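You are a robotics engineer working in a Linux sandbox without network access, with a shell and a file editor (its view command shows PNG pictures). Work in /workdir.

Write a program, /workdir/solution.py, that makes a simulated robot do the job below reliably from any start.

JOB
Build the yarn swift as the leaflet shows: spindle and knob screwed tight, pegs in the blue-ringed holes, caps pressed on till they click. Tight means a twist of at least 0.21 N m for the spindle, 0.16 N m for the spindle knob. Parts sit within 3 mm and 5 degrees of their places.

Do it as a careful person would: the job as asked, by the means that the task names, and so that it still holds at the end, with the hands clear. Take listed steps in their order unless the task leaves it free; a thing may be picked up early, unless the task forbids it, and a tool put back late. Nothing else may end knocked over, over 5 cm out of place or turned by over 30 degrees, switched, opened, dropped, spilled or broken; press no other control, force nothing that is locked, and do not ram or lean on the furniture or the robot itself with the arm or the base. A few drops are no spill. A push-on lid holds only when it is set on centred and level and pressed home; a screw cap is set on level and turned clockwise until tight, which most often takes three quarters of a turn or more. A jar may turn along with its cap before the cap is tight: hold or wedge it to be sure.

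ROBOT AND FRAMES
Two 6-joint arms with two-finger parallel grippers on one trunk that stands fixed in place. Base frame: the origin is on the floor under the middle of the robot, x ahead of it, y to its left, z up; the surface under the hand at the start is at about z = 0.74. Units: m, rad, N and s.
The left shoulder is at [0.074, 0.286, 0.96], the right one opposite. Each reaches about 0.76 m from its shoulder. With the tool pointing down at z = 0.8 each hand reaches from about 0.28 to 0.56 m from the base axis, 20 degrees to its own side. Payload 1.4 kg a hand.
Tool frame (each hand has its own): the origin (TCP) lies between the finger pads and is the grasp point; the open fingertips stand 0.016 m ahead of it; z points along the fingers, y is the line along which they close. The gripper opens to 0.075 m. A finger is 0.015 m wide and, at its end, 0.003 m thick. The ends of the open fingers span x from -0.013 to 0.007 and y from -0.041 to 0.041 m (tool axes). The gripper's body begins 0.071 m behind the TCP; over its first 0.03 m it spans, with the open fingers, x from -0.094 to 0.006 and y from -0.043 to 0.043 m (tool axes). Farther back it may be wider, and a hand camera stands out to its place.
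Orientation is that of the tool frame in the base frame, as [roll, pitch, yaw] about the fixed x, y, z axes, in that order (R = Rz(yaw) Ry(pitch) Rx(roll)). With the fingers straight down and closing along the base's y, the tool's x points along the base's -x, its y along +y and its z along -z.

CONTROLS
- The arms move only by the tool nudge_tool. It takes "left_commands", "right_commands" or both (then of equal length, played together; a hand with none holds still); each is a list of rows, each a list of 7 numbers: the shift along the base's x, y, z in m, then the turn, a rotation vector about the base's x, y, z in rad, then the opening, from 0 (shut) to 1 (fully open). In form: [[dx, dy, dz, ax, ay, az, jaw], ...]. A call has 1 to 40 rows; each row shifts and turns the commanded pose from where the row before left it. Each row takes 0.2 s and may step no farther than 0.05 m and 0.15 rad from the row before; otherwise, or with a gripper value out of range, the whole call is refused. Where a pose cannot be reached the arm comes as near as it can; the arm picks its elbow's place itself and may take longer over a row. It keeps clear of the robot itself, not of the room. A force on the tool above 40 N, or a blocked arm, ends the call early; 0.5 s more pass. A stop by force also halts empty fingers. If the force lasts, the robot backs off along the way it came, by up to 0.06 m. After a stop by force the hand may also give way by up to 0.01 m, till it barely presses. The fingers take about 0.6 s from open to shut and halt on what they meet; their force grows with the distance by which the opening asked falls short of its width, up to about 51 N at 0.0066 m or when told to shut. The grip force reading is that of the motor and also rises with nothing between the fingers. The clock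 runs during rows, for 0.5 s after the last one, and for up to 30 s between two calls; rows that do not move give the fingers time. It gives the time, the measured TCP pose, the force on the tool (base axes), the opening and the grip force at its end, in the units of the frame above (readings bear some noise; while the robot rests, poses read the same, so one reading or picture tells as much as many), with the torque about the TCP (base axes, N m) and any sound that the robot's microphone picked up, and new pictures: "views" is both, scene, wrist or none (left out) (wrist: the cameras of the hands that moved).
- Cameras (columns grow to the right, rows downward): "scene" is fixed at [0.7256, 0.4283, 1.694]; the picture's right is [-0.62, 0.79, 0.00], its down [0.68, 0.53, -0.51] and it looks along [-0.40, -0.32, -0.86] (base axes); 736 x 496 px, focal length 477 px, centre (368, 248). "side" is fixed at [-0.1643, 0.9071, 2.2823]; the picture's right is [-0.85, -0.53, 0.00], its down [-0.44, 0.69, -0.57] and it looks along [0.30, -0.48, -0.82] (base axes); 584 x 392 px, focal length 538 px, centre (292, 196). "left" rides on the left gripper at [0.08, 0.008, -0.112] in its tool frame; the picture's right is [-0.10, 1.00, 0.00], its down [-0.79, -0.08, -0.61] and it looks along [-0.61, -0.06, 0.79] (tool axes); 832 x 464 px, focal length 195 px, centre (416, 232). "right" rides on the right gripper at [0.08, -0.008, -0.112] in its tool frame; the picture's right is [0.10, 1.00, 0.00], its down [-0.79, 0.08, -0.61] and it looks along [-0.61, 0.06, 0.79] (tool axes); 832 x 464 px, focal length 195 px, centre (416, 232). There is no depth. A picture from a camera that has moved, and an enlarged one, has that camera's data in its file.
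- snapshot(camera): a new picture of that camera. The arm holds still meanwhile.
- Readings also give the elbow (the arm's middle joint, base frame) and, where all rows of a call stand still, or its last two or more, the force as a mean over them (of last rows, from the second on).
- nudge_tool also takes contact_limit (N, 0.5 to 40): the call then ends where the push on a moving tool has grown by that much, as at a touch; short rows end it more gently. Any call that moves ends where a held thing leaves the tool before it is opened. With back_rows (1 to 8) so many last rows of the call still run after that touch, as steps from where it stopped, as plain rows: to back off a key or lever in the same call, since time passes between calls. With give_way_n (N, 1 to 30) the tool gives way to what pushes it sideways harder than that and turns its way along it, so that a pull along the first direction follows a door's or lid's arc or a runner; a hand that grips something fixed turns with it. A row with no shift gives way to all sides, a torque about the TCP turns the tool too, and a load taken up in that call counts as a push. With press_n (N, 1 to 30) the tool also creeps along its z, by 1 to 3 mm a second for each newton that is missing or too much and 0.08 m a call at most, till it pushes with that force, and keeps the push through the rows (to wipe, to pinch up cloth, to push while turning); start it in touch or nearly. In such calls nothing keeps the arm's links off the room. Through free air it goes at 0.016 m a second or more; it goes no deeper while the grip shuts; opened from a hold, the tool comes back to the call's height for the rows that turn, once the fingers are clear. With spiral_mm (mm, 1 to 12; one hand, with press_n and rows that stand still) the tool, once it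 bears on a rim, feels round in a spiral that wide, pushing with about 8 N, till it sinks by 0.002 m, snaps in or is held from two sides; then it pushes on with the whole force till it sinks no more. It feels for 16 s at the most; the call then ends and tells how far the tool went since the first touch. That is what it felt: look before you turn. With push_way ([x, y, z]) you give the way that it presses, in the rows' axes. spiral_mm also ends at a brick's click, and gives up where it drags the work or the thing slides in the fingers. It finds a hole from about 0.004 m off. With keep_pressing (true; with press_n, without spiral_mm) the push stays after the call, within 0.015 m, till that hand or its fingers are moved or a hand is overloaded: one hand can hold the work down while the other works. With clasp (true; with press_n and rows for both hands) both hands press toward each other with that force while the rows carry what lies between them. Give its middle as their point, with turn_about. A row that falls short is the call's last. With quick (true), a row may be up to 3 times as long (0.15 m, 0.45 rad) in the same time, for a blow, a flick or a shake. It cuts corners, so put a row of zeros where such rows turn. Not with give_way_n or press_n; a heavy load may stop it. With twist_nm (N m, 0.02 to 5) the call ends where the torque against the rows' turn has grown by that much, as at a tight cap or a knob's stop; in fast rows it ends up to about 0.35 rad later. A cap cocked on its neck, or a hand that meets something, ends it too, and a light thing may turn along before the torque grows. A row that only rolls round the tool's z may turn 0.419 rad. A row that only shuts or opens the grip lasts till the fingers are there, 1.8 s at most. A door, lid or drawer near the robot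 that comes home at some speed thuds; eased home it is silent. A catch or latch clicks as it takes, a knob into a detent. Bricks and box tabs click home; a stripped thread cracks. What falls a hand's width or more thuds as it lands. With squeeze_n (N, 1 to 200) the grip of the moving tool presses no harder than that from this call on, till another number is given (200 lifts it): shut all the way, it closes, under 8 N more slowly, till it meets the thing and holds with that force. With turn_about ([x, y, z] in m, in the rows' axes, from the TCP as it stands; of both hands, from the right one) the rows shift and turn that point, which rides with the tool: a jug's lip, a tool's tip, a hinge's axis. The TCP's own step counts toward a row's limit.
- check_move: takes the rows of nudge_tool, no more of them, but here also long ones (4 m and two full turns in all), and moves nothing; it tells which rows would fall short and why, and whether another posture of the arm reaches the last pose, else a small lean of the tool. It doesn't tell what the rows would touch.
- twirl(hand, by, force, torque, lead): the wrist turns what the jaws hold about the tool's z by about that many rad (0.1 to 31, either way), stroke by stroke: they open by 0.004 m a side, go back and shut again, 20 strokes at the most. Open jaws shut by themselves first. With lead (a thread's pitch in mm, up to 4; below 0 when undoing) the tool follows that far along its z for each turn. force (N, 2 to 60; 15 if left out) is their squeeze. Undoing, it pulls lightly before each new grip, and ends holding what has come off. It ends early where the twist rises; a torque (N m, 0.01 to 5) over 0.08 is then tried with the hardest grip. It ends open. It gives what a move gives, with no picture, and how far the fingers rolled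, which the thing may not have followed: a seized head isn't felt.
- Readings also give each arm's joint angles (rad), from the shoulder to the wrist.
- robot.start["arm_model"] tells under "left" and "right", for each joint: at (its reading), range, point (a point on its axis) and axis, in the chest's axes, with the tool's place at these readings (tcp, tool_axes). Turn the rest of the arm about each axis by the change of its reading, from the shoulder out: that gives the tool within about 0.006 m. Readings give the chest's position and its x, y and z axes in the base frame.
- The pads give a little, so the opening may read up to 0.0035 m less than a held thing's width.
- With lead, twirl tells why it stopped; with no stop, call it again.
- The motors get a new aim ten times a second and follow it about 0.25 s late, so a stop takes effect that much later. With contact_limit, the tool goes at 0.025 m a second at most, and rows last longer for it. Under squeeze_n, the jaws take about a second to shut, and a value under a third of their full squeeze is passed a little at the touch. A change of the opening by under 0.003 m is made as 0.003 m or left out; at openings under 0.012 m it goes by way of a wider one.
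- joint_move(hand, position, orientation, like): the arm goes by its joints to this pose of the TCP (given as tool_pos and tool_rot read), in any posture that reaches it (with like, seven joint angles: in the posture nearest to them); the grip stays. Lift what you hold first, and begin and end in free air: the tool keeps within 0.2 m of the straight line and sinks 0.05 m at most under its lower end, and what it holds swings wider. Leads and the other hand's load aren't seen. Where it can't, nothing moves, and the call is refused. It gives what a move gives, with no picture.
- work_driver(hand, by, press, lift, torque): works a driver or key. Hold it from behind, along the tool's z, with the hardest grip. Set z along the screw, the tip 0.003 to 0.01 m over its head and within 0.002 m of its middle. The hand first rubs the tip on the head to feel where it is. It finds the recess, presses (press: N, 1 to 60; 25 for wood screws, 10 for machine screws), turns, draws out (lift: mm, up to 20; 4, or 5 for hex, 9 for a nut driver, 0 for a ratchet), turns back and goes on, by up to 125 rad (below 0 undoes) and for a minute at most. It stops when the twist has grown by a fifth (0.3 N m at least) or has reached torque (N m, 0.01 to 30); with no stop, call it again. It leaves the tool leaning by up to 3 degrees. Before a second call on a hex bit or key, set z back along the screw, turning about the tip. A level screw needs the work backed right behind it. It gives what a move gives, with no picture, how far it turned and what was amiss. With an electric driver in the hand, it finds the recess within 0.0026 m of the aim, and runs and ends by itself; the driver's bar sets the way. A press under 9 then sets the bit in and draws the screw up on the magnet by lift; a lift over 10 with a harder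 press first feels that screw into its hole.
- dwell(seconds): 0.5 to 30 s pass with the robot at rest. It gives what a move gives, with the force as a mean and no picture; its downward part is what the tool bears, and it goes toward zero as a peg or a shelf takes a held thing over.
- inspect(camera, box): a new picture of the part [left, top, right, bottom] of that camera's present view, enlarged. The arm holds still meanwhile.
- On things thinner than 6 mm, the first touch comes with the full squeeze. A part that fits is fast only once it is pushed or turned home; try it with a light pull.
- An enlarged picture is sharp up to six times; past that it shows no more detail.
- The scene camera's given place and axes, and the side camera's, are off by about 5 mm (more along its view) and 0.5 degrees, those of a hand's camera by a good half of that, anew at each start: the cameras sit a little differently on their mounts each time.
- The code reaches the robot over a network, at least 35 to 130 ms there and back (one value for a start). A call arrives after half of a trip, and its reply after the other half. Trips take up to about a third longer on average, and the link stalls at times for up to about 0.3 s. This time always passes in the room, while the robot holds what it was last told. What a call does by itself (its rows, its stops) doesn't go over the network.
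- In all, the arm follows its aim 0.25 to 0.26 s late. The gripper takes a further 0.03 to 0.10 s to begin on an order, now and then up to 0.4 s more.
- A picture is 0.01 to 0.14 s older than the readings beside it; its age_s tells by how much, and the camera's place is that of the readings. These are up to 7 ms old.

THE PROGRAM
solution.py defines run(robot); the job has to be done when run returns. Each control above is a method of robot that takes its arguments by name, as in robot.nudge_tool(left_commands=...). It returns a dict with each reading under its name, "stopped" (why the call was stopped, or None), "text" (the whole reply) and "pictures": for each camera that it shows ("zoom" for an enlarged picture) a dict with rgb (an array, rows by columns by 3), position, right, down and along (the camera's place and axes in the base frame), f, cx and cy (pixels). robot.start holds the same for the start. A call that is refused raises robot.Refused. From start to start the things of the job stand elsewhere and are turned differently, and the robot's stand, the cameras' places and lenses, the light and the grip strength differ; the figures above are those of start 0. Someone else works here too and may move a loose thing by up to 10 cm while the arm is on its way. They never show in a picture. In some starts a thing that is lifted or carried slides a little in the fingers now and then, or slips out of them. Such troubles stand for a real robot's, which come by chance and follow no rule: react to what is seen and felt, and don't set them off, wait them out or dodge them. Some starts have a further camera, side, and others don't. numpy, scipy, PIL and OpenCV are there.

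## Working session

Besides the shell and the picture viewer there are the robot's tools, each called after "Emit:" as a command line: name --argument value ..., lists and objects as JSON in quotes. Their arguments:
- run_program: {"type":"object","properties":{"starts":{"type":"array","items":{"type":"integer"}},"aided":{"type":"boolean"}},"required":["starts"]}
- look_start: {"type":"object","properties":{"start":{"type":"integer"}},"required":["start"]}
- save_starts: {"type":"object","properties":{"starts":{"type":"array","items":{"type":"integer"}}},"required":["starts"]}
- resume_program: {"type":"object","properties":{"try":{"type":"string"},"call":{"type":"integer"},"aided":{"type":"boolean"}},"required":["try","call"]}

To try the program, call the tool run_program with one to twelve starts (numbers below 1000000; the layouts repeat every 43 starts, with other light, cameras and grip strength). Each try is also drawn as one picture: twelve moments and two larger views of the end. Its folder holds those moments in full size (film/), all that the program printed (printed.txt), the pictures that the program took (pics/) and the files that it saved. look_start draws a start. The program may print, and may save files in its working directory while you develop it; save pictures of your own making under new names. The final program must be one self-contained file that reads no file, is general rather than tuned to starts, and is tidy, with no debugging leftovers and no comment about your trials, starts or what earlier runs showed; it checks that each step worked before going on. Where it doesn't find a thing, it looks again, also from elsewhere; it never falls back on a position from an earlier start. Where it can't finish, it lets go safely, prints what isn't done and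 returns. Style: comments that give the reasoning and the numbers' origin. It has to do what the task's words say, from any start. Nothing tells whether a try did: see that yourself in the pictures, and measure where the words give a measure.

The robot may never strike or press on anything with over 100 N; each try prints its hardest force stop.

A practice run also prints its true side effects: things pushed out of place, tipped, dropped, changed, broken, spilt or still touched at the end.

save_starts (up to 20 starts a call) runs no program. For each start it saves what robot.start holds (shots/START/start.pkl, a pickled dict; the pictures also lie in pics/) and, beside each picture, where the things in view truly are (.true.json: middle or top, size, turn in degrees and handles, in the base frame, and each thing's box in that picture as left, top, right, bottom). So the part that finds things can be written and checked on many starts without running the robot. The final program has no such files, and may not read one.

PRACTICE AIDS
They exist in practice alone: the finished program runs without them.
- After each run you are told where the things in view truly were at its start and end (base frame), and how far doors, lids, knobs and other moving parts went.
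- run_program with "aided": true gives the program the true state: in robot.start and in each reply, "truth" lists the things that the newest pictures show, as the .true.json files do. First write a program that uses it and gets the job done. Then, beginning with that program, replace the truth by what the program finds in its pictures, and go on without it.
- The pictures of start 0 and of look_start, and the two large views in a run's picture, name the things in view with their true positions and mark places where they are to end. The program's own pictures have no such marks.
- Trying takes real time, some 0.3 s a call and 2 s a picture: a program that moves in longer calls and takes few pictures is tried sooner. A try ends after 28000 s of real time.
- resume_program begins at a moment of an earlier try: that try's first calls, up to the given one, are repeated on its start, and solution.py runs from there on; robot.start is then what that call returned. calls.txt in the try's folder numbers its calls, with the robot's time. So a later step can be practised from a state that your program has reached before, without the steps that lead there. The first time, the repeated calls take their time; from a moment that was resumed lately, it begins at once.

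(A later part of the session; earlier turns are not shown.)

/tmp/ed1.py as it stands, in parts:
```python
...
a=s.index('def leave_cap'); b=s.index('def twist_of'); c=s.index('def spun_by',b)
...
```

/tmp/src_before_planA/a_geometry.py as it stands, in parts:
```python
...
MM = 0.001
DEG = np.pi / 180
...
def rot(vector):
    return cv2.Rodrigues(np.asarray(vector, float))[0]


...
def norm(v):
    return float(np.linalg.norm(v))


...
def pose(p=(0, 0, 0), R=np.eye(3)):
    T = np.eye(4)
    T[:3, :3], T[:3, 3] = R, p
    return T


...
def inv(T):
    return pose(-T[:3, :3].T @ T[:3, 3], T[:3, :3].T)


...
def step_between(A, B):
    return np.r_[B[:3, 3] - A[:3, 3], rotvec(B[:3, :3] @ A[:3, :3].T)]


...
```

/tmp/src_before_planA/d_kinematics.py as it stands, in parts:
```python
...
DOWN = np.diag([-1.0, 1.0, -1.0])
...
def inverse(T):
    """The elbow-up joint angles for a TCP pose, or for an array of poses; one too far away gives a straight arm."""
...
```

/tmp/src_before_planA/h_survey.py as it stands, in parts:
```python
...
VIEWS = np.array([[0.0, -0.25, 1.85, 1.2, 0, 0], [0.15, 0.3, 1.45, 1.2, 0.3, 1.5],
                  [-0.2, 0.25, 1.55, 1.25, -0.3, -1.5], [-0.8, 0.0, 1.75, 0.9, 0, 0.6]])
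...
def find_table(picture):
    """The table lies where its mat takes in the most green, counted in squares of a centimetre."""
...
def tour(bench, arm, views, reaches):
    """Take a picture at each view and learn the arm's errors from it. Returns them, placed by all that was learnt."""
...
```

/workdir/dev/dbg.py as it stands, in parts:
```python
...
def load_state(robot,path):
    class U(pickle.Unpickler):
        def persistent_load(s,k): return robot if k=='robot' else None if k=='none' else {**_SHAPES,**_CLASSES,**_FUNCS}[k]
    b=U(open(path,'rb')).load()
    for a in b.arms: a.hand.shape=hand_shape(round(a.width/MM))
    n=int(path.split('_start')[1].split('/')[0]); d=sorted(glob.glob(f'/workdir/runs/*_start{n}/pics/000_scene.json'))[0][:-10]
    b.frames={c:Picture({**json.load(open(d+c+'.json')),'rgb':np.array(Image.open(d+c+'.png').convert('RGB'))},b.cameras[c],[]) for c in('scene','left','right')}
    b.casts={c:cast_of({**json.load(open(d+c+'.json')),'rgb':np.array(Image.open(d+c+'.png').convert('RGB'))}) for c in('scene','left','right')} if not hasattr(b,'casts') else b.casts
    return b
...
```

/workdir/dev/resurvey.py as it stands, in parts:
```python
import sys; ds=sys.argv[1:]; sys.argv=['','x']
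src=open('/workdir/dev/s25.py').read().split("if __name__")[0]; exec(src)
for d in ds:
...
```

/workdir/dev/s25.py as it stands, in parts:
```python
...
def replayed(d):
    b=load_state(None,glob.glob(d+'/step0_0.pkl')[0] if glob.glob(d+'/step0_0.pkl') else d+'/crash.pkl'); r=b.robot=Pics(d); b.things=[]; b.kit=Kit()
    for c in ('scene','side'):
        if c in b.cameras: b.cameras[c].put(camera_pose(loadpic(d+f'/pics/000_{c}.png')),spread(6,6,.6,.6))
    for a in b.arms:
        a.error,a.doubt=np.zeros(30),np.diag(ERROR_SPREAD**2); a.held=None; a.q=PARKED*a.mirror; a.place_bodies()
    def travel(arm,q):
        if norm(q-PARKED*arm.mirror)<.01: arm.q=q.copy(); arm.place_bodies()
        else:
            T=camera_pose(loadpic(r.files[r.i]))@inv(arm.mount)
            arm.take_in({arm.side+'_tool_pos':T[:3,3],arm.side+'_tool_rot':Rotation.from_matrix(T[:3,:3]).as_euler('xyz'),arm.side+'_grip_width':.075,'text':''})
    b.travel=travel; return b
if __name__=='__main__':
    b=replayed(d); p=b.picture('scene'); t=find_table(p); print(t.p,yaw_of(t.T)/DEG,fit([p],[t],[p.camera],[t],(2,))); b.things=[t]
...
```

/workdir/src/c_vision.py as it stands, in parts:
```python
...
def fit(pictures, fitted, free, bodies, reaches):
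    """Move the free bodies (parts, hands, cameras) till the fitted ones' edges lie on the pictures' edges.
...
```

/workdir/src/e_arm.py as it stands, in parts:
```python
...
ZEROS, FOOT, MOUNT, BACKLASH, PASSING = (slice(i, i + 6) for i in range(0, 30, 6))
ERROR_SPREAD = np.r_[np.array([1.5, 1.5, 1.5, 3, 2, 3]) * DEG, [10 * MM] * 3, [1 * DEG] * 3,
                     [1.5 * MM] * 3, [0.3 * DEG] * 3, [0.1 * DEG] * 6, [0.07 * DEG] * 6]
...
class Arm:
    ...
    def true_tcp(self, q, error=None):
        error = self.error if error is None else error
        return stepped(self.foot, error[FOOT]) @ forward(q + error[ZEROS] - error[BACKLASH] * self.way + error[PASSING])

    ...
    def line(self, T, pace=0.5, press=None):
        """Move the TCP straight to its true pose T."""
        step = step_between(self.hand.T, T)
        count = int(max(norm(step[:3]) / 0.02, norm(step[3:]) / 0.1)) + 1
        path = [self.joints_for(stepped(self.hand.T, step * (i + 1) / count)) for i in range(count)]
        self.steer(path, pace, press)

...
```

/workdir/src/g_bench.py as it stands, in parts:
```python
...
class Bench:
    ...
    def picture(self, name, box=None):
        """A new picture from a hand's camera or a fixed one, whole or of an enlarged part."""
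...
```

View /tmp/s25.png

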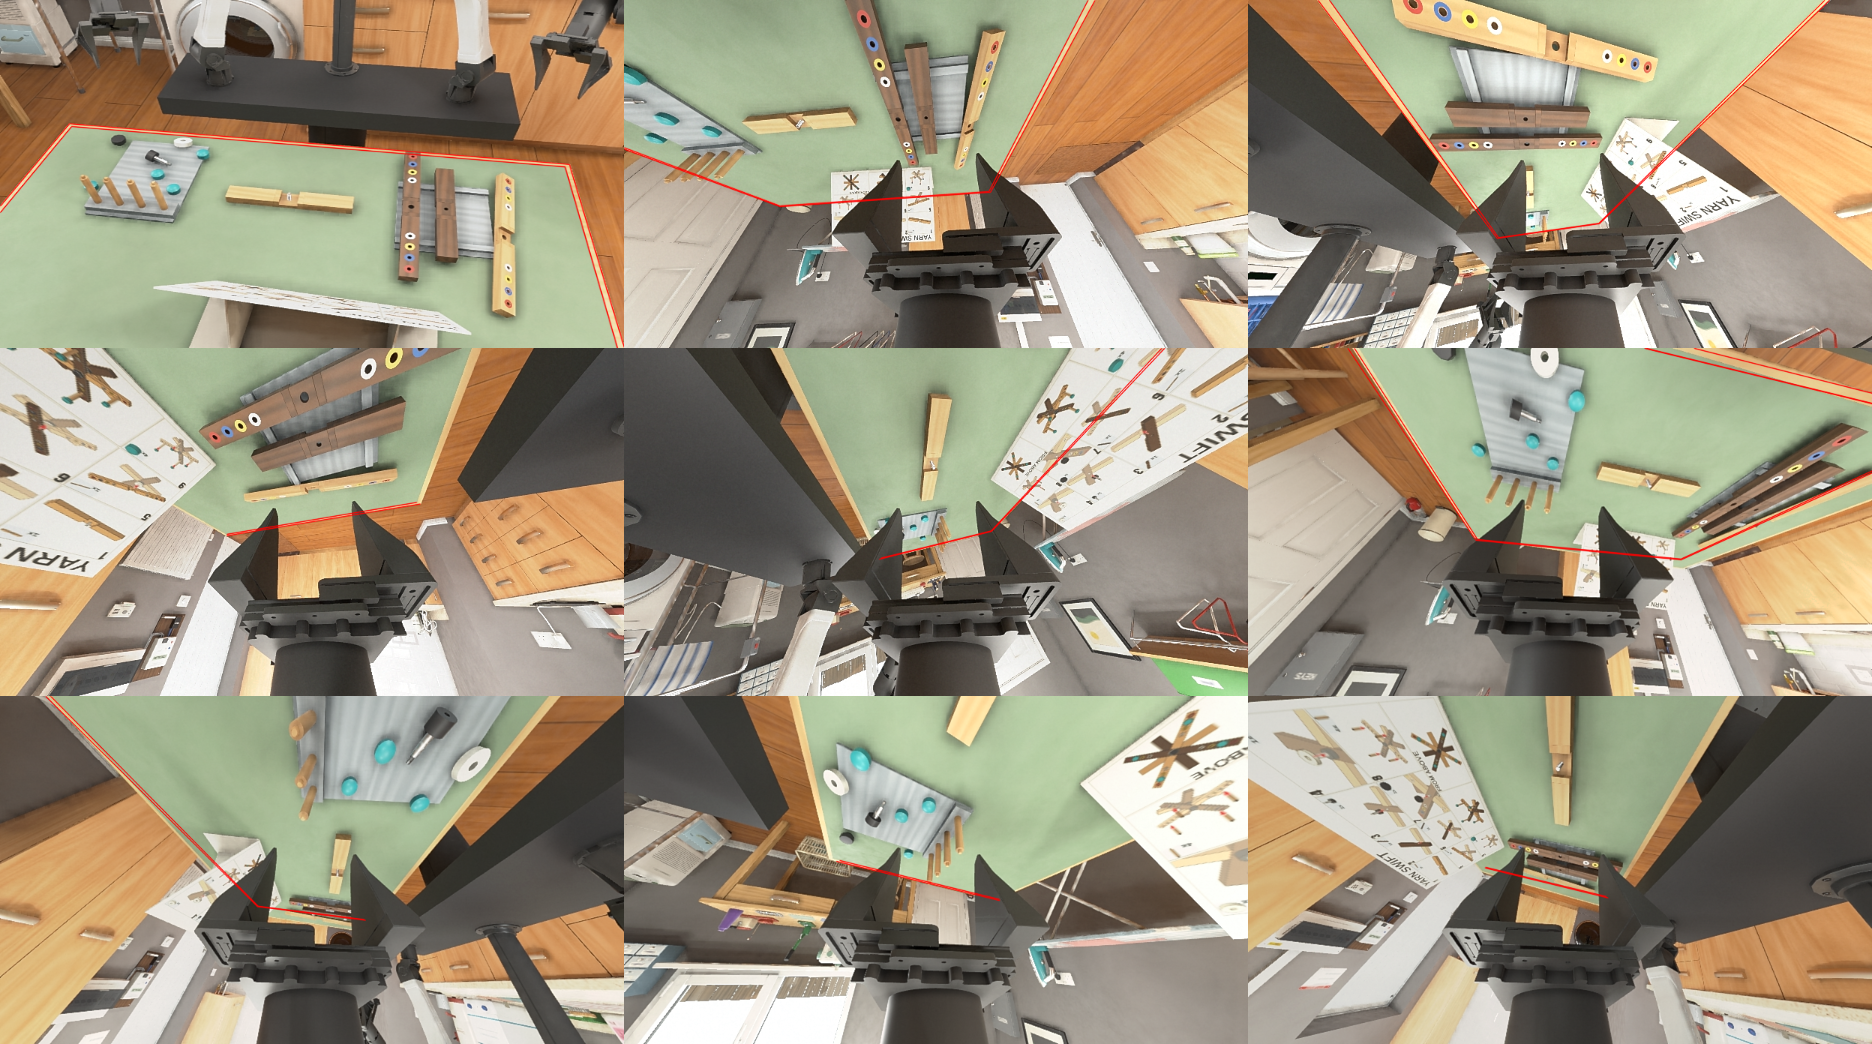

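```bash
cd /workdir && python3 - <<'E'
from PIL import Image
import glob
fs=[glob.glob(f'runs/041_start32/s{n}_*.jpg')[0] for n in (163,165,166,170)]
ims=[Image.open(f) for f in fs]; W=max(i.width for i in ims); 
out=Image.new('RGB',(W,sum(i.height for i in ims))); y=0
for i in ims: out.paste(i,(0,y)); y+=i.height
out.thumbnail((2000,2000)); out.save('/tmp/a.png')
E
tail -75 runs/041_start32/calls.txt | cut -c1-220
```

```text
1068 1506.5 s inspect
1069 1509.0 s nudge_tool
1070 1509.1 s snapshot
1071 1509.2 s inspect
1072 1510.0 s inspect
1073 1512.5 s nudge_tool
1074 1513.3 s nudge_tool
1075 1514.5 s nudge_tool
1076 1518.0 s nudge_tool
1077 1518.8 s nudge_tool
1078 1520.1 s nudge_tool
1079 1521.4 s nudge_tool
1080 1523.0 s nudge_tool
1081 1524.2 s nudge_tool
1082 1525.2 s nudge_tool
1083 1525.3 s snapshot
1084 1526.1 s nudge_tool
1085 1526.2 s snapshot
1086 1527.5 s nudge_tool
1087 1529.0 s nudge_tool
1088 1529.1 s snapshot
1089 1529.9 s nudge_tool
1090 1530.0 s snapshot
1091 1531.3 s nudge_tool
1092 1532.7 s nudge_tool
1093 1534.0 s nudge_tool
1094 1534.9 s nudge_tool
1095 1536.4 s nudge_tool
1096 1537.5 s nudge_tool
1097 1537.5 s snapshot
1098 1538.4 s nudge_tool
1099 1538.5 s snapshot
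1100 1539.8 s nudge_tool
1101 1541.1 s nudge_tool
1102 1542.5 s nudge_tool
1103 1543.3 s nudge_tool
1104 1545.0 s nudge_tool
1105 1546.5 s nudge_tool
1106 1546.6 s snapshot
1107 1547.5 s nudge_tool
1108 1547.6 s snapshot
1109 1548.9 s nudge_tool
1110 1550.2 s nudge_tool
1111 1551.6 s nudge_tool
1112 1552.9 s nudge_tool
1113 1554.1 s nudge_tool
1114 1555.1 s nudge_tool
1115 1555.2 s snapshot
1116 1556.1 s nudge_tool
1117 1556.2 s snapshot
1118 1557.5 s nudge_tool
1119 1558.9 s nudge_tool
1120 1559.0 s snapshot
1121 1559.9 s nudge_tool
1122 1560.0 s snapshot
1123 1564.6 s nudge_tool
1124 1567.8 s nudge_tool
1125 1567.9 s snapshot
1126 1568.7 s nudge_tool
1127 1568.8 s snapshot
1128 1569.0 s snapshot
1129 1569.2 s inspect
1130 1571.5 s inspect
1131 1573.8 s snapshot
1132 1574.7 s nudge_tool
1133 1574.8 s snapshot
1134 1575.0 s snapshot
1135 1575.1 s inspect
1136 1577.2 s inspect
1137 1579.5 s snapshot
1138 1580.3 s nudge_tool
1139 1580.5 s snapshot
1140 1580.7 s snapshot
1141 1580.8 s inspect
1142 1582.8 s inspect
```

View /tmp/a.png

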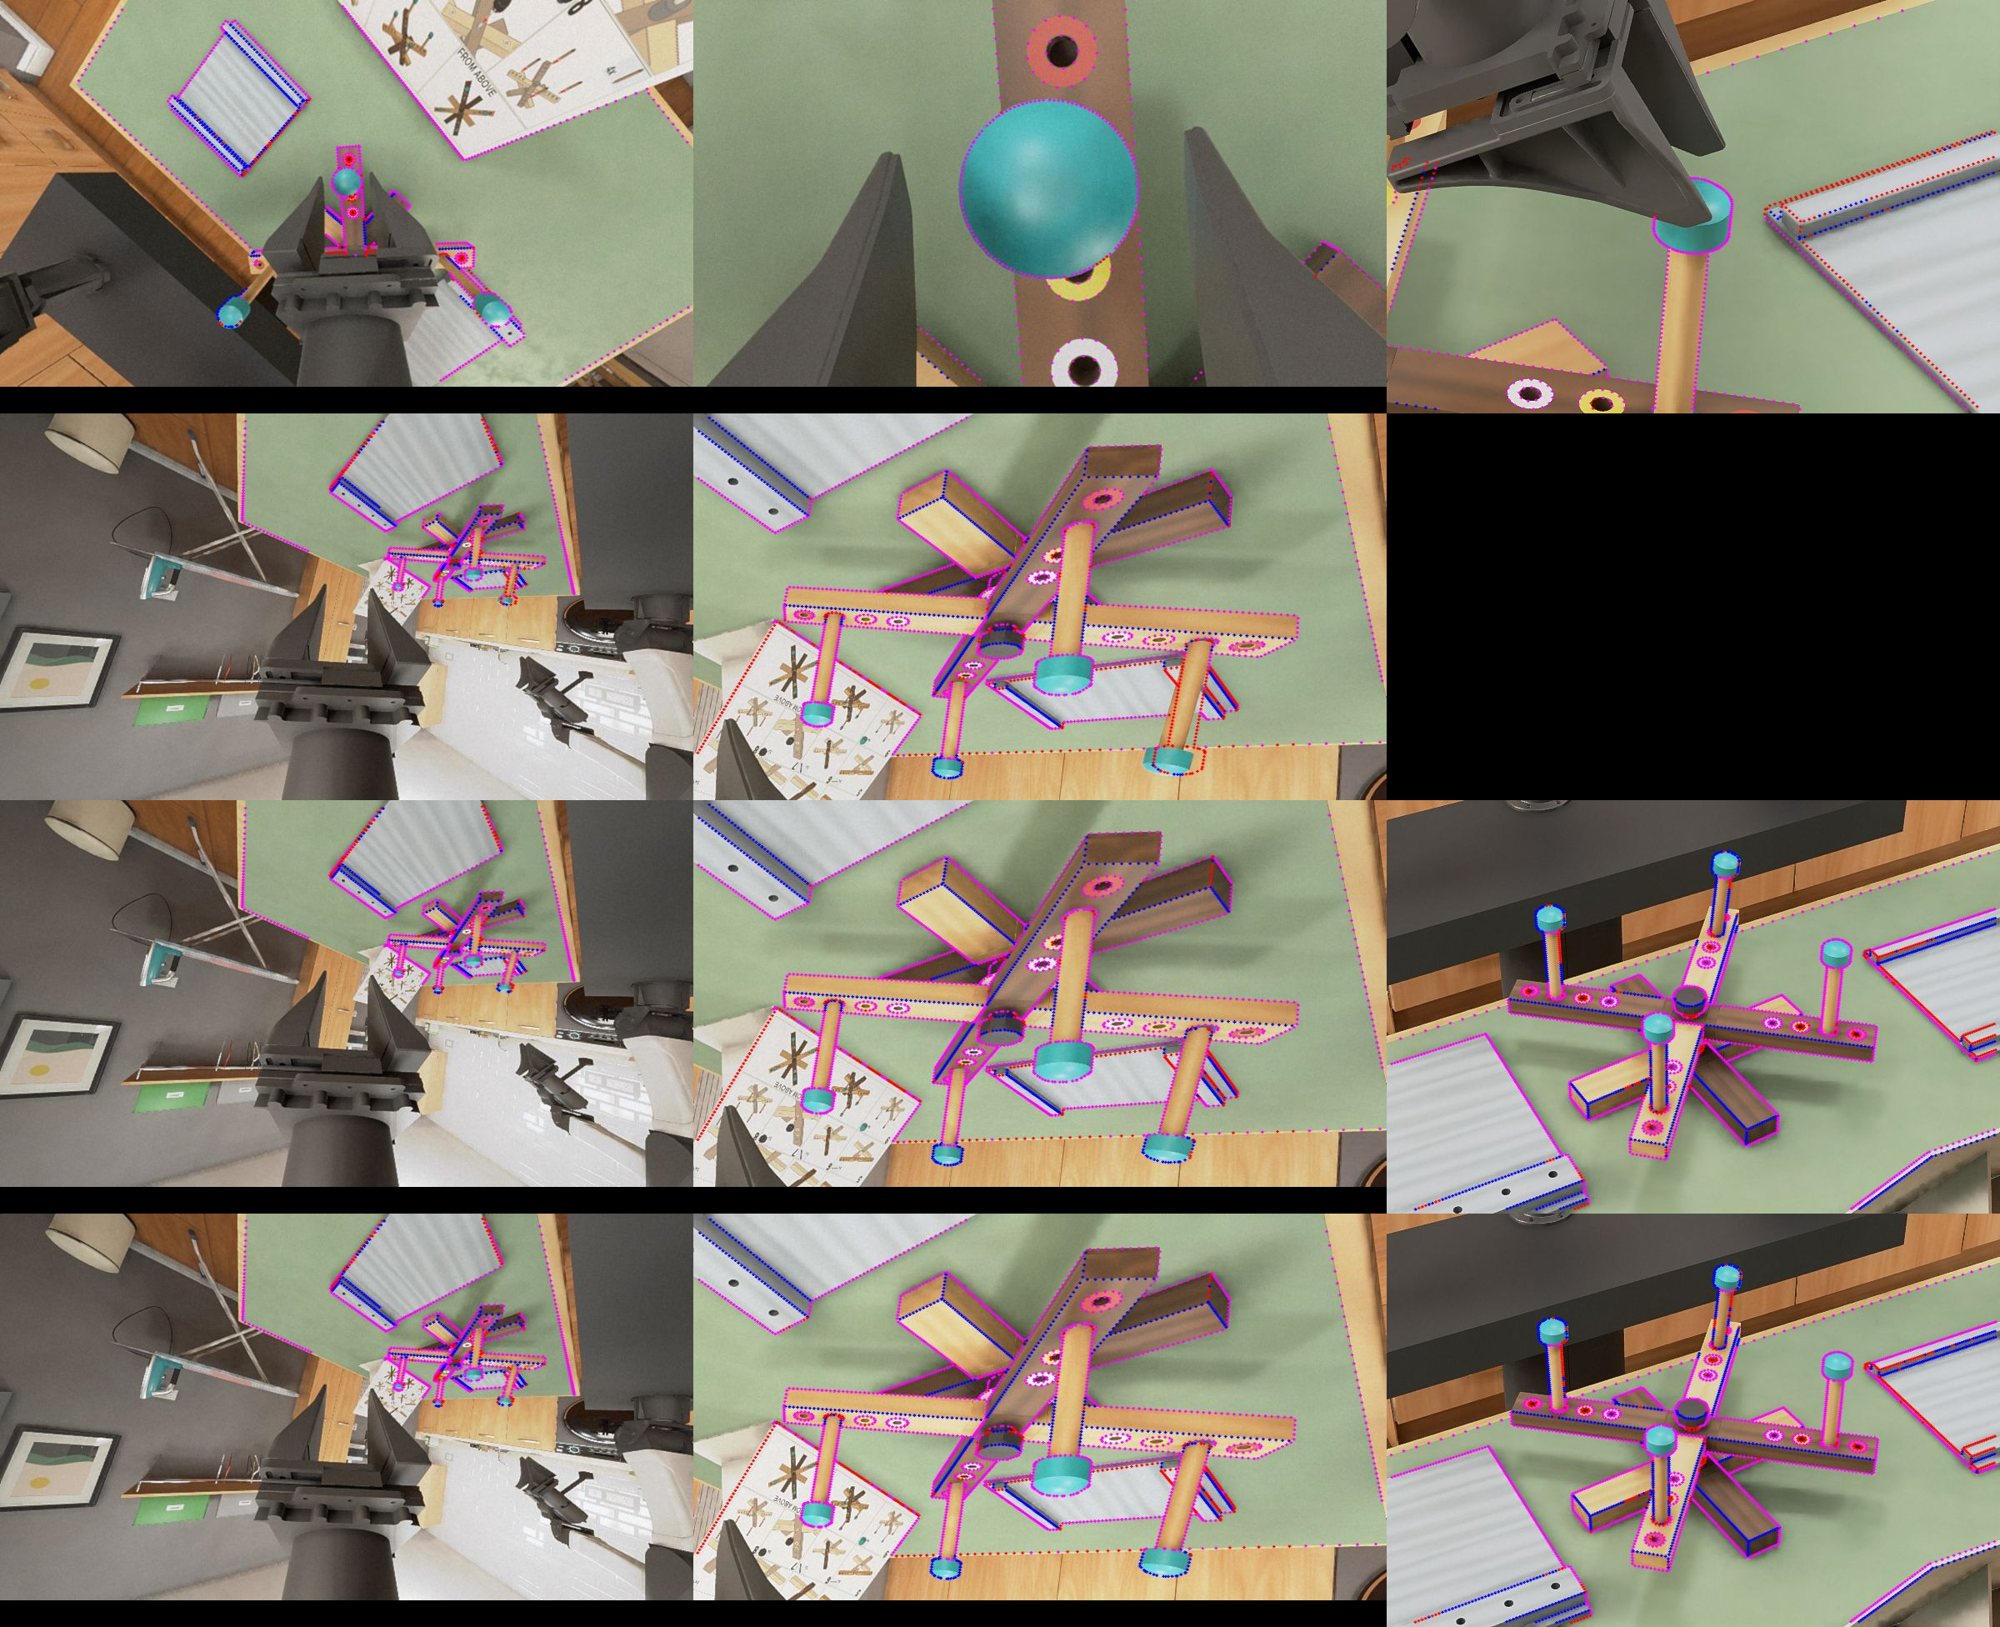

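```bash
cd /workdir && cat > /tmp/c2.py <<'E'
import sys; ds=sys.argv[1:]; sys.argv=['','x']
src=open('/workdir/dev/s25.py').read().split("if __name__")[0]; exec(src)
np.set_printoptions(precision=1,suppress=True,linewidth=200)
ERROR_SPREAD[8]=5*MM; ERROR_SPREAD[9]=0.5*DEG
def show(a): 
    e=a.error; return f"z {e[FOOT][2]/MM:5.1f} roll {e[FOOT][3]/DEG:4.1f}"
def dist(a,ref):
    # how far the TCP differs from the reference calibration at working poses
    out=[]
    for p in ([.4,0,.8],[.42,.33,.78],[.3,.3,.78]):
        T=pose(np.array(p)*[1,a.mirror[0],1],DOWN@rot(Z*0.3)); q=inverse(inv(a.foot)@T)
        out.append(norm(step_between(a.true_tcp(q),ref.true_tcp(q))[:3])/MM)
    return np.array(out)
for d in ds:
    d='/workdir/runs/'+d; t0=time.time()
    o=load_state(None,d+'/step0_0.pkl'); late=load_state(None,sorted(glob.glob(d+'/step*_0.pkl'),key=os.path.getmtime)[-1] if not os.path.exists(d+'/step15_1.pkl') else d+'/step15_1.pkl')
    b=replayed(d); p=b.picture('scene'); b.things=[find_table(p)]; line={}
    for a,oa,la in zip(b.arms,o.arms,late.arms):
        tour(b,a,VIEWS,(80,50,30,15,8,4,2)); line[a]=f"{d[-7:]} {a.side[0]} old {show(oa)} {dist(oa,la)} | tight {show(a)} {dist(a,la)}"
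        if '33' in d[-2:]: a.error=oa.error.copy()
    b.things=[t for t in o.things if t.name not in('cap','bush','spindle','knob')]; b.robot.i=1
    for a,la in zip(b.arms,late.arms):
        a.doubt=np.diag(ERROR_SPREAD**2); tour(b,a,VIEWS,(40,25,15,8,4,2)); print(line[a],f"| again {show(a)} {dist(a,la)}  {time.time()-t0:.0f}s",flush=True)
E
(OMP_NUM_THREADS=1 python3 /tmp/c2.py 041_start33 041_start28 041_start29 041_start30 041_start31 > /tmp/o1.txt 2>&1 &
OMP_NUM_THREADS=1 python3 /tmp/c2.py 041_start35 041_start32 041_start34 041_start36 041_start37 > /tmp/o2.txt 2>&1; wait); cat /tmp/o1.txt /tmp/o2.txt; cat dev/relook.py
```

```text
start33 l old z  -7.1 roll -0.1 [3.3 3.4 3.3] | tight z  -1.4 roll -0.2 [4.9 4.5 4.8] | again z  -8.6 roll  0.1 [2.5 4.9 5. ]  2s
start33 r old z  15.6 roll  1.4 [3.6 3.9 3.6] | tight z  -0.3 roll  0.3 [19.  23.3 20.8] | again z  19.9 roll  0.6 [33.  28.3 24.6]  4s
start28 l old z  -1.5 roll -0.1 [1.8 1.6 1.5] | tight z  -0.6 roll -0.1 [1.9 1.6 1.5] | again z  -3.5 roll  0.1 [2.1 2.7 3.1]  2s
start28 r old z  -1.0 roll -0.1 [4.1 5.4 4.2] | tight z  -0.6 roll -0.1 [4.  6.4 5.2] | again z  -3.2 roll  0.0 [1.4 1.5 1.5]  3s
start29 l old z  -2.2 roll  0.2 [3.4 3.6 3.2] | tight z  -1.2 roll  0.2 [3.  4.4 4.6] | again z  -3.3 roll  0.2 [6.8 6.7 6.6]  2s
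start29 r old z  -0.4 roll  0.2 [7.2 3.3 2.5] | tight z  -0.6 roll  0.1 [6.5 3.3 2.8] | again z  -6.6 roll  0.1 [2.1 2.  3.2]  3s
start30 l old z  -0.6 roll  0.1 [1.7 2.5 2.2] | tight z  -0.6 roll  0.1 [1.5 3.  2.6] | again z  -3.7 roll  0.2 [3.1 3.5 3.5]  2s
start30 r old z  -4.2 roll  0.1 [1.6 3.5 3.3] | tight z  -1.9 roll  0.1 [1.3 2.4 2. ] | again z  -3.2 roll  0.1 [1.6 3.1 2.5]  3s
start31 l old z   1.8 roll -0.2 [4.4 5.9 5.4] | tight z   0.0 roll -0.2 [8.  8.1 6.2] | again z   0.3 roll -0.2 [3.8 3.9 3.8]  2s
start31 r old z  -1.6 roll  0.3 [4.4 5.7 4.4] | tight z  -1.1 roll -0.1 [4.9 6.8 4.7] | again z  -2.9 roll -0.0 [2.4 1.7 1. ]  3s
start35 l old z   6.2 roll  0.7 [24.2 16.2 10.4] | tight z   3.0 roll  0.6 [24.3 15.2  9.9] | again z   8.0 roll  0.4 [8.  4.8 8.8]  3s
start35 r old z  -2.6 roll  0.2 [2.9 4.5 3.8] | tight z  -2.3 roll  0.2 [3.6 5.9 5.1] | again z   2.1 roll  0.1 [2.6 4.1 4.5]  4s
start32 l old z   0.9 roll  0.1 [4.1 8.2 8.1] | tight z   0.4 roll  0.1 [4.5 8.3 8.1] | again z  -2.7 roll  0.2 [2.2 1.9 2.6]  2s
start32 r old z   2.3 roll  0.1 [2.8 4.5 2.8] | tight z   1.3 roll  0.1 [3.1 4.7 3. ] | again z  -2.6 roll  0.1 [3.9 4.4 4.2]  3s
start34 l old z  -0.9 roll  0.4 [2.6 2.8 3. ] | tight z  -0.8 roll  0.2 [4.3 2.4 2.5] | again z  -5.6 roll  0.2 [3.3 2.6 2. ]  2s
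start34 r old z  -4.4 roll  0.0 [10.8  9.2  9. ] | tight z  -1.9 roll -0.1 [11.1  8.7  8. ] | again z  -7.0 roll  0.0 [3.6 3.9 4.9]  3s
start36 l old z   3.1 roll -0.1 [6.7 6.6 6.2] | tight z   2.1 roll -0.1 [6.4 6.6 5.6] | again z  -1.6 roll -0.1 [3.  3.3 2.8]  2s
start36 r old z  -0.4 roll -0.2 [7.1 5.7 5. ] | tight z  -0.3 roll -0.1 [6.3 5.9 5.2] | again z  -0.6 roll  0.0 [3.9 2.9 3.6]  3s
start37 l old z   2.2 roll  0.6 [5.4 4.6 4.6] | tight z   1.5 roll  0.5 [5.6 5.4 4.9] | again z   0.8 roll  0.1 [2.6 3.  2.1]  2s
start37 r old z  -1.8 roll  0.2 [5.2 1.4 1.6] | tight z  -0.4 roll  0.1 [4.6 1.7 1.8] | again z  -0.7 roll  0.1 [3.6 2.1 1.8]  3s
exec(open('/workdir/dev/lib.py').read())
def pairs(d):
    """(call number, side, wide file, zoom file, second zoom) of all looks of a run."""
    files=sorted(glob.glob(d+'/pics/*.png'),key=lambda f:int(os.path.basename(f).split('_')[0]))
    files=[f for f in files if not os.path.basename(f).startswith('000')]
    calls=[l.split() for l in open(d+'/calls.txt') if l.split()[-1] in('snapshot','inspect')][-len(files):]
    return [(int(c[0]),os.path.basename(f)[:-4].split('_')[1],f,g,h if 'zoom' in h else g) for c,f,g,h in zip(calls,files,files[1:],files[2:]+['']) if 'zoom' in g and 'zoom' not in f]
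class Stub:
    def __init__(s): s.n=0
    def snapshot(s,camera): s.side=camera; return {'pictures':{camera:s.wide}}
    def inspect(s,camera,box): return {'pictures':{'zoom':s.zoom if camera==s.side else s.second}}
def goto(b,pair,width=None):
    _,side,f,g,h=pair; a=getattr(b,side); b.robot=Stub(); b.robot.wide,b.robot.zoom,b.robot.second=loadpic(f),loadpic(g),loadpic(h)
    T=camera_pose(b.robot.wide)@inv(a.mount)
    a.take_in({side+'_tool_pos':T[:3,3],side+'_tool_rot':Rotation.from_matrix(T[:3,:3]).as_euler('xyz'),side+'_grip_width':a.width if width is None else width,'text':''})
    return a
def state(d,name,offset=0):
    b=load_state(None,f'{d}/{name}.pkl'); return b,[p for p in pairs(d) if p[0]>b.ncalls-offset]
```

```bash
cd /workdir && cat > /tmp/c3.py <<'E'
import sys; ds=sys.argv[1:]; sys.argv=['','x']
src=open('/workdir/dev/s25.py').read().split("if __name__")[0]; exec(src)
np.set_printoptions(precision=0,suppress=True,linewidth=200)
ERROR_SPREAD[8]=4*MM; ERROR_SPREAD[9]=0.4*DEG
def show(a): 
    e=a.error; return f"z{e[FOOT][2]/MM:4.0f}"
def dist(a,ref):
    out=[]
    for p in ([.4,0,.8],[.42,.33,.78],[.3,.3,.78]):
        T=pose(np.array(p)*[1,a.mirror[0],1],DOWN@rot(Z*0.3)); q=inverse(inv(a.foot)@T)
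        out.append(norm(step_between(a.true_tcp(q),ref.true_tcp(q))[:3])/MM)
    return f"{max(out):3.0f}"
def score(b,pics):
    s,c=np.array([*fit(pics,b.things,[p.camera for p in pics],b.things,(3,2)).values()]).T; return f"{s@c/c.sum():.2f}"
for d in ds:
    d='/workdir/runs/'+d; t0=time.time()
    if not os.path.exists(d+'/step0_0.pkl'): continue
    o=load_state(None,d+'/step0_0.pkl'); late=load_state(None,sorted(glob.glob(d+'/step*.pkl'),key=lambda f:[int(x) for x in os.path.basename(f)[4:-4].split('_')])[-1])
    b=replayed(d); p=b.picture('scene'); b.things=[find_table(p)]; line={}
    for a,oa,la in zip(b.arms,o.arms,late.arms):
        pics=tour(b,a,VIEWS,(80,50,30,15,8,4,2)); line[a]=f"{d[-11:]} {a.side[0]} old {show(oa)} {dist(oa,la)} | tight {show(a)} {dist(a,la)} {score(b,pics)}"
    b.things=[t for t in o.things if t.name not in('cap','bush','spindle','knob')]
    for name in('keep','zero'):
        b.robot.i=1
        for a,la in zip(b.arms,late.arms):
            a.doubt=np.diag(ERROR_SPREAD**2)
            if name=='zero': a.error=np.zeros(30)
            pics=tour(b,a,VIEWS,(40,25,15,8,4,2) if name=='keep' else (80,50,30,15,8,4,2)); line[a]+=f" | {name} {show(a)} {dist(a,la)} {score(b,pics)}"
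    print(*line.values(),sep='\n',flush=True)
E
L=$(ls runs | grep -E '^(041|039|035)_'); A=$(echo "$L" | awk 'NR%2'); B=$(echo "$L" | awk 'NR%2==0')
(OMP_NUM_THREADS=1 python3 /tmp/c3.py $A > /tmp/o1.txt 2>&1 &
OMP_NUM_THREADS=1 python3 /tmp/c3.py $B > /tmp/o2.txt 2>&1; wait); cat /tmp/o1.txt /tmp/o2.txt | sort
```

```text
/035_start2 l old z  -5   7 | tight z  -2   4 0.79 | keep z  -3   3 0.85 | zero z  -2   3 0.85
/035_start2 r old z  -1   5 | tight z  -0   5 0.79 | keep z  -2   3 0.92 | zero z  -2   3 0.92
/035_start4 l old z  -2   5 | tight z  -1   5 0.84 | keep z   0   2 0.89 | zero z   0   3 0.89
/035_start4 r old z  -3   4 | tight z  -1   4 0.74 | keep z  -0   2 0.90 | zero z  -0   2 0.90
/035_start5 l old z  -2   3 | tight z  -1   4 0.82 | keep z  -4   4 0.88 | zero z  -4   4 0.88
/035_start5 r old z   3   5 | tight z   1   6 0.78 | keep z   1   3 0.87 | zero z   1   3 0.87
/035_start9 l old z  -3   6 | tight z  -1   7 0.80 | keep z  -3   4 0.90 | zero z  -3   4 0.90
/035_start9 r old z   2   4 | tight z   1   3 0.77 | keep z  -2   1 0.89 | zero z  -2   1 0.89
035_start10 l old z   0   6 | tight z   0   7 0.73 | keep z  -2   3 0.84 | zero z  -2   3 0.84
035_start10 r old z  -1  11 | tight z  -0  11 0.66 | keep z  -5   4 0.94 | zero z  -5   5 0.93
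035_start11 l old z  -2   5 | tight z  -1   5 0.75 | keep z  -2   3 0.83 | zero z  -1   3 0.83
035_start11 r old z   1  11 | tight z  -0   6 0.80 | keep z   2   7 0.91 | zero z   1   7 0.89
035_start14 l old z  -3   4 | tight z  -1   3 0.73 | keep z  -4   3 0.77 | zero z  -4   3 0.79
035_start14 r old z  -0   4 | tight z   0   3 0.75 | keep z   3   2 0.89 | zero z   3   2 0.88
035_start19 l old z   1   5 | tight z  -0   5 0.83 | keep z  -3   4 0.84 | zero z  -3   3 0.84
035_start19 r old z  -4   6 | tight z  -2   6 0.77 | keep z  -1   6 0.88 | zero z  -1   7 0.87
039_start20 l old z  -1   5 | tight z  -1   8 0.63 | keep z  -3   3 0.81 | zero z  -3   3 0.81
039_start20 r old z  -1   4 | tight z  -1   3 0.76 | keep z  -4   1 0.92 | zero z  -3   1 0.92
039_start21 l old z  -1   2 | tight z  -1   8 0.80 | keep z  -0   4 0.86 | zero z  -0   4 0.86
039_start21 r old z   1   7 | tight z   1  10 0.84 | keep z  -1   3 0.87 | zero z  -1   3 0.86
039_start22 l old z  -4   3 | tight z  -1   4 0.67 | keep z  -6   2 0.83 | zero z  -5   2 0.83
039_start22 r old z   0   3 | tight z   0   3 0.69 | keep z  -7   6 0.88 | zero z  -6   5 0.84
039_start23 l old z  -2   4 | tight z  -1   5 0.73 | keep z  -1   3 0.83 | zero z  -1   3 0.84
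039_start23 r old z   4   6 | tight z   2   5 0.82 | keep z  -1   1 0.90 | zero z  -1   2 0.90
039_start24 l old z   4  12 | tight z   2  12 0.67 | keep z  -1   1 0.81 | zero z  -1   1 0.81
039_start24 r old z  -0   4 | tight z  -0   3 0.61 | keep z  -0   3 0.87 | zero z  -0   4 0.87
039_start26 l old z  -5   4 | tight z  -2   4 0.85 | keep z  -4   4 0.90 | zero z  -3   4 0.91
039_start26 r old z  -2   5 | tight z  -1   3 0.84 | keep z  -2   5 0.85 | zero z  -1   5 0.84
039_start27 l old z   3   8 | tight z   0   8 0.69 | keep z  -1   2 0.87 | zero z  -1   2 0.87
039_start27 r old z   1   9 | tight z   1   8 0.58 | keep z   0   2 0.92 | zero z   0   2 0.92
041_start28 l old z  -1   2 | tight z  -0   3 0.78 | keep z  -3   3 0.90 | zero z  -3   3 0.90
041_start28 r old z  -1   4 | tight z  -0   6 0.82 | keep z  -3   3 0.92 | zero z  -3   2 0.91
041_start29 l old z  -2   3 | tight z  -1   3 0.68 | keep z  -3   4 0.90 | zero z  -2   5 0.90
041_start29 r old z  -0   7 | tight z  -0   6 0.73 | keep z  -5   3 0.92 | zero z  -5   3 0.92
041_start30 l old z  -1   2 | tight z  -0   3 0.75 | keep z  -3   2 0.85 | zero z  -2   2 0.85
041_start30 r old z  -4   2 | tight z  -1   2 0.86 | keep z  -3   3 0.95 | zero z  -2   3 0.95
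041_start31 l old z   2   5 | tight z  -0   7 0.76 | keep z   0   4 0.89 | zero z   1   4 0.89
041_start31 r old z  -2   5 | tight z  -1   6 0.82 | keep z  -2   3 0.89 | zero z  -2   2 0.89
041_start32 l old z   1   8 | tight z   0   8 0.73 | keep z  -2   4 0.86 | zero z  -2   4 0.85
041_start32 r old z   2   4 | tight z   1   3 0.86 | keep z  -2   2 0.94 | zero z  -2   2 0.94
041_start33 l old z  -7   2 | tight z  -1   2 0.72 | keep z  -5   3 0.91 | zero z  -5   3 0.91
041_start33 r old z  16  15 | tight z  -0  26 0.27 | keep z  -1  19 0.81 | zero z  -2  16 0.89
041_start34 l old z  -1   3 | tight z  -1   4 0.57 | keep z  -5   3 0.85 | zero z  -4   4 0.85
041_start34 r old z  -4  13 | tight z  -1  13 0.77 | keep z  -6   5 0.94 | zero z  -5   5 0.94
041_start35 l old z   6  22 | tight z   2  24 0.58 | keep z   7   9 0.68 | zero z  -4  17 0.39
041_start35 r old z  -3   5 | tight z  -2   7 0.81 | keep z   2   4 0.84 | zero z   2   4 0.85
041_start36 l old z   3  10 | tight z   2   9 0.70 | keep z  -1   4 0.89 | zero z  -1   4 0.89
041_start36 r old z  -0   6 | tight z  -0   6 0.67 | keep z  -0   4 0.91 | zero z  -0   5 0.89
041_start37 l old z   2   6 | tight z   1   7 0.67 | keep z   1   3 0.84 | zero z  -6  18 0.40
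041_start37 r old z  -2   4 | tight z   0   4 0.76 | keep z  -0   3 0.89 | zero z  -0   3 0.90
```

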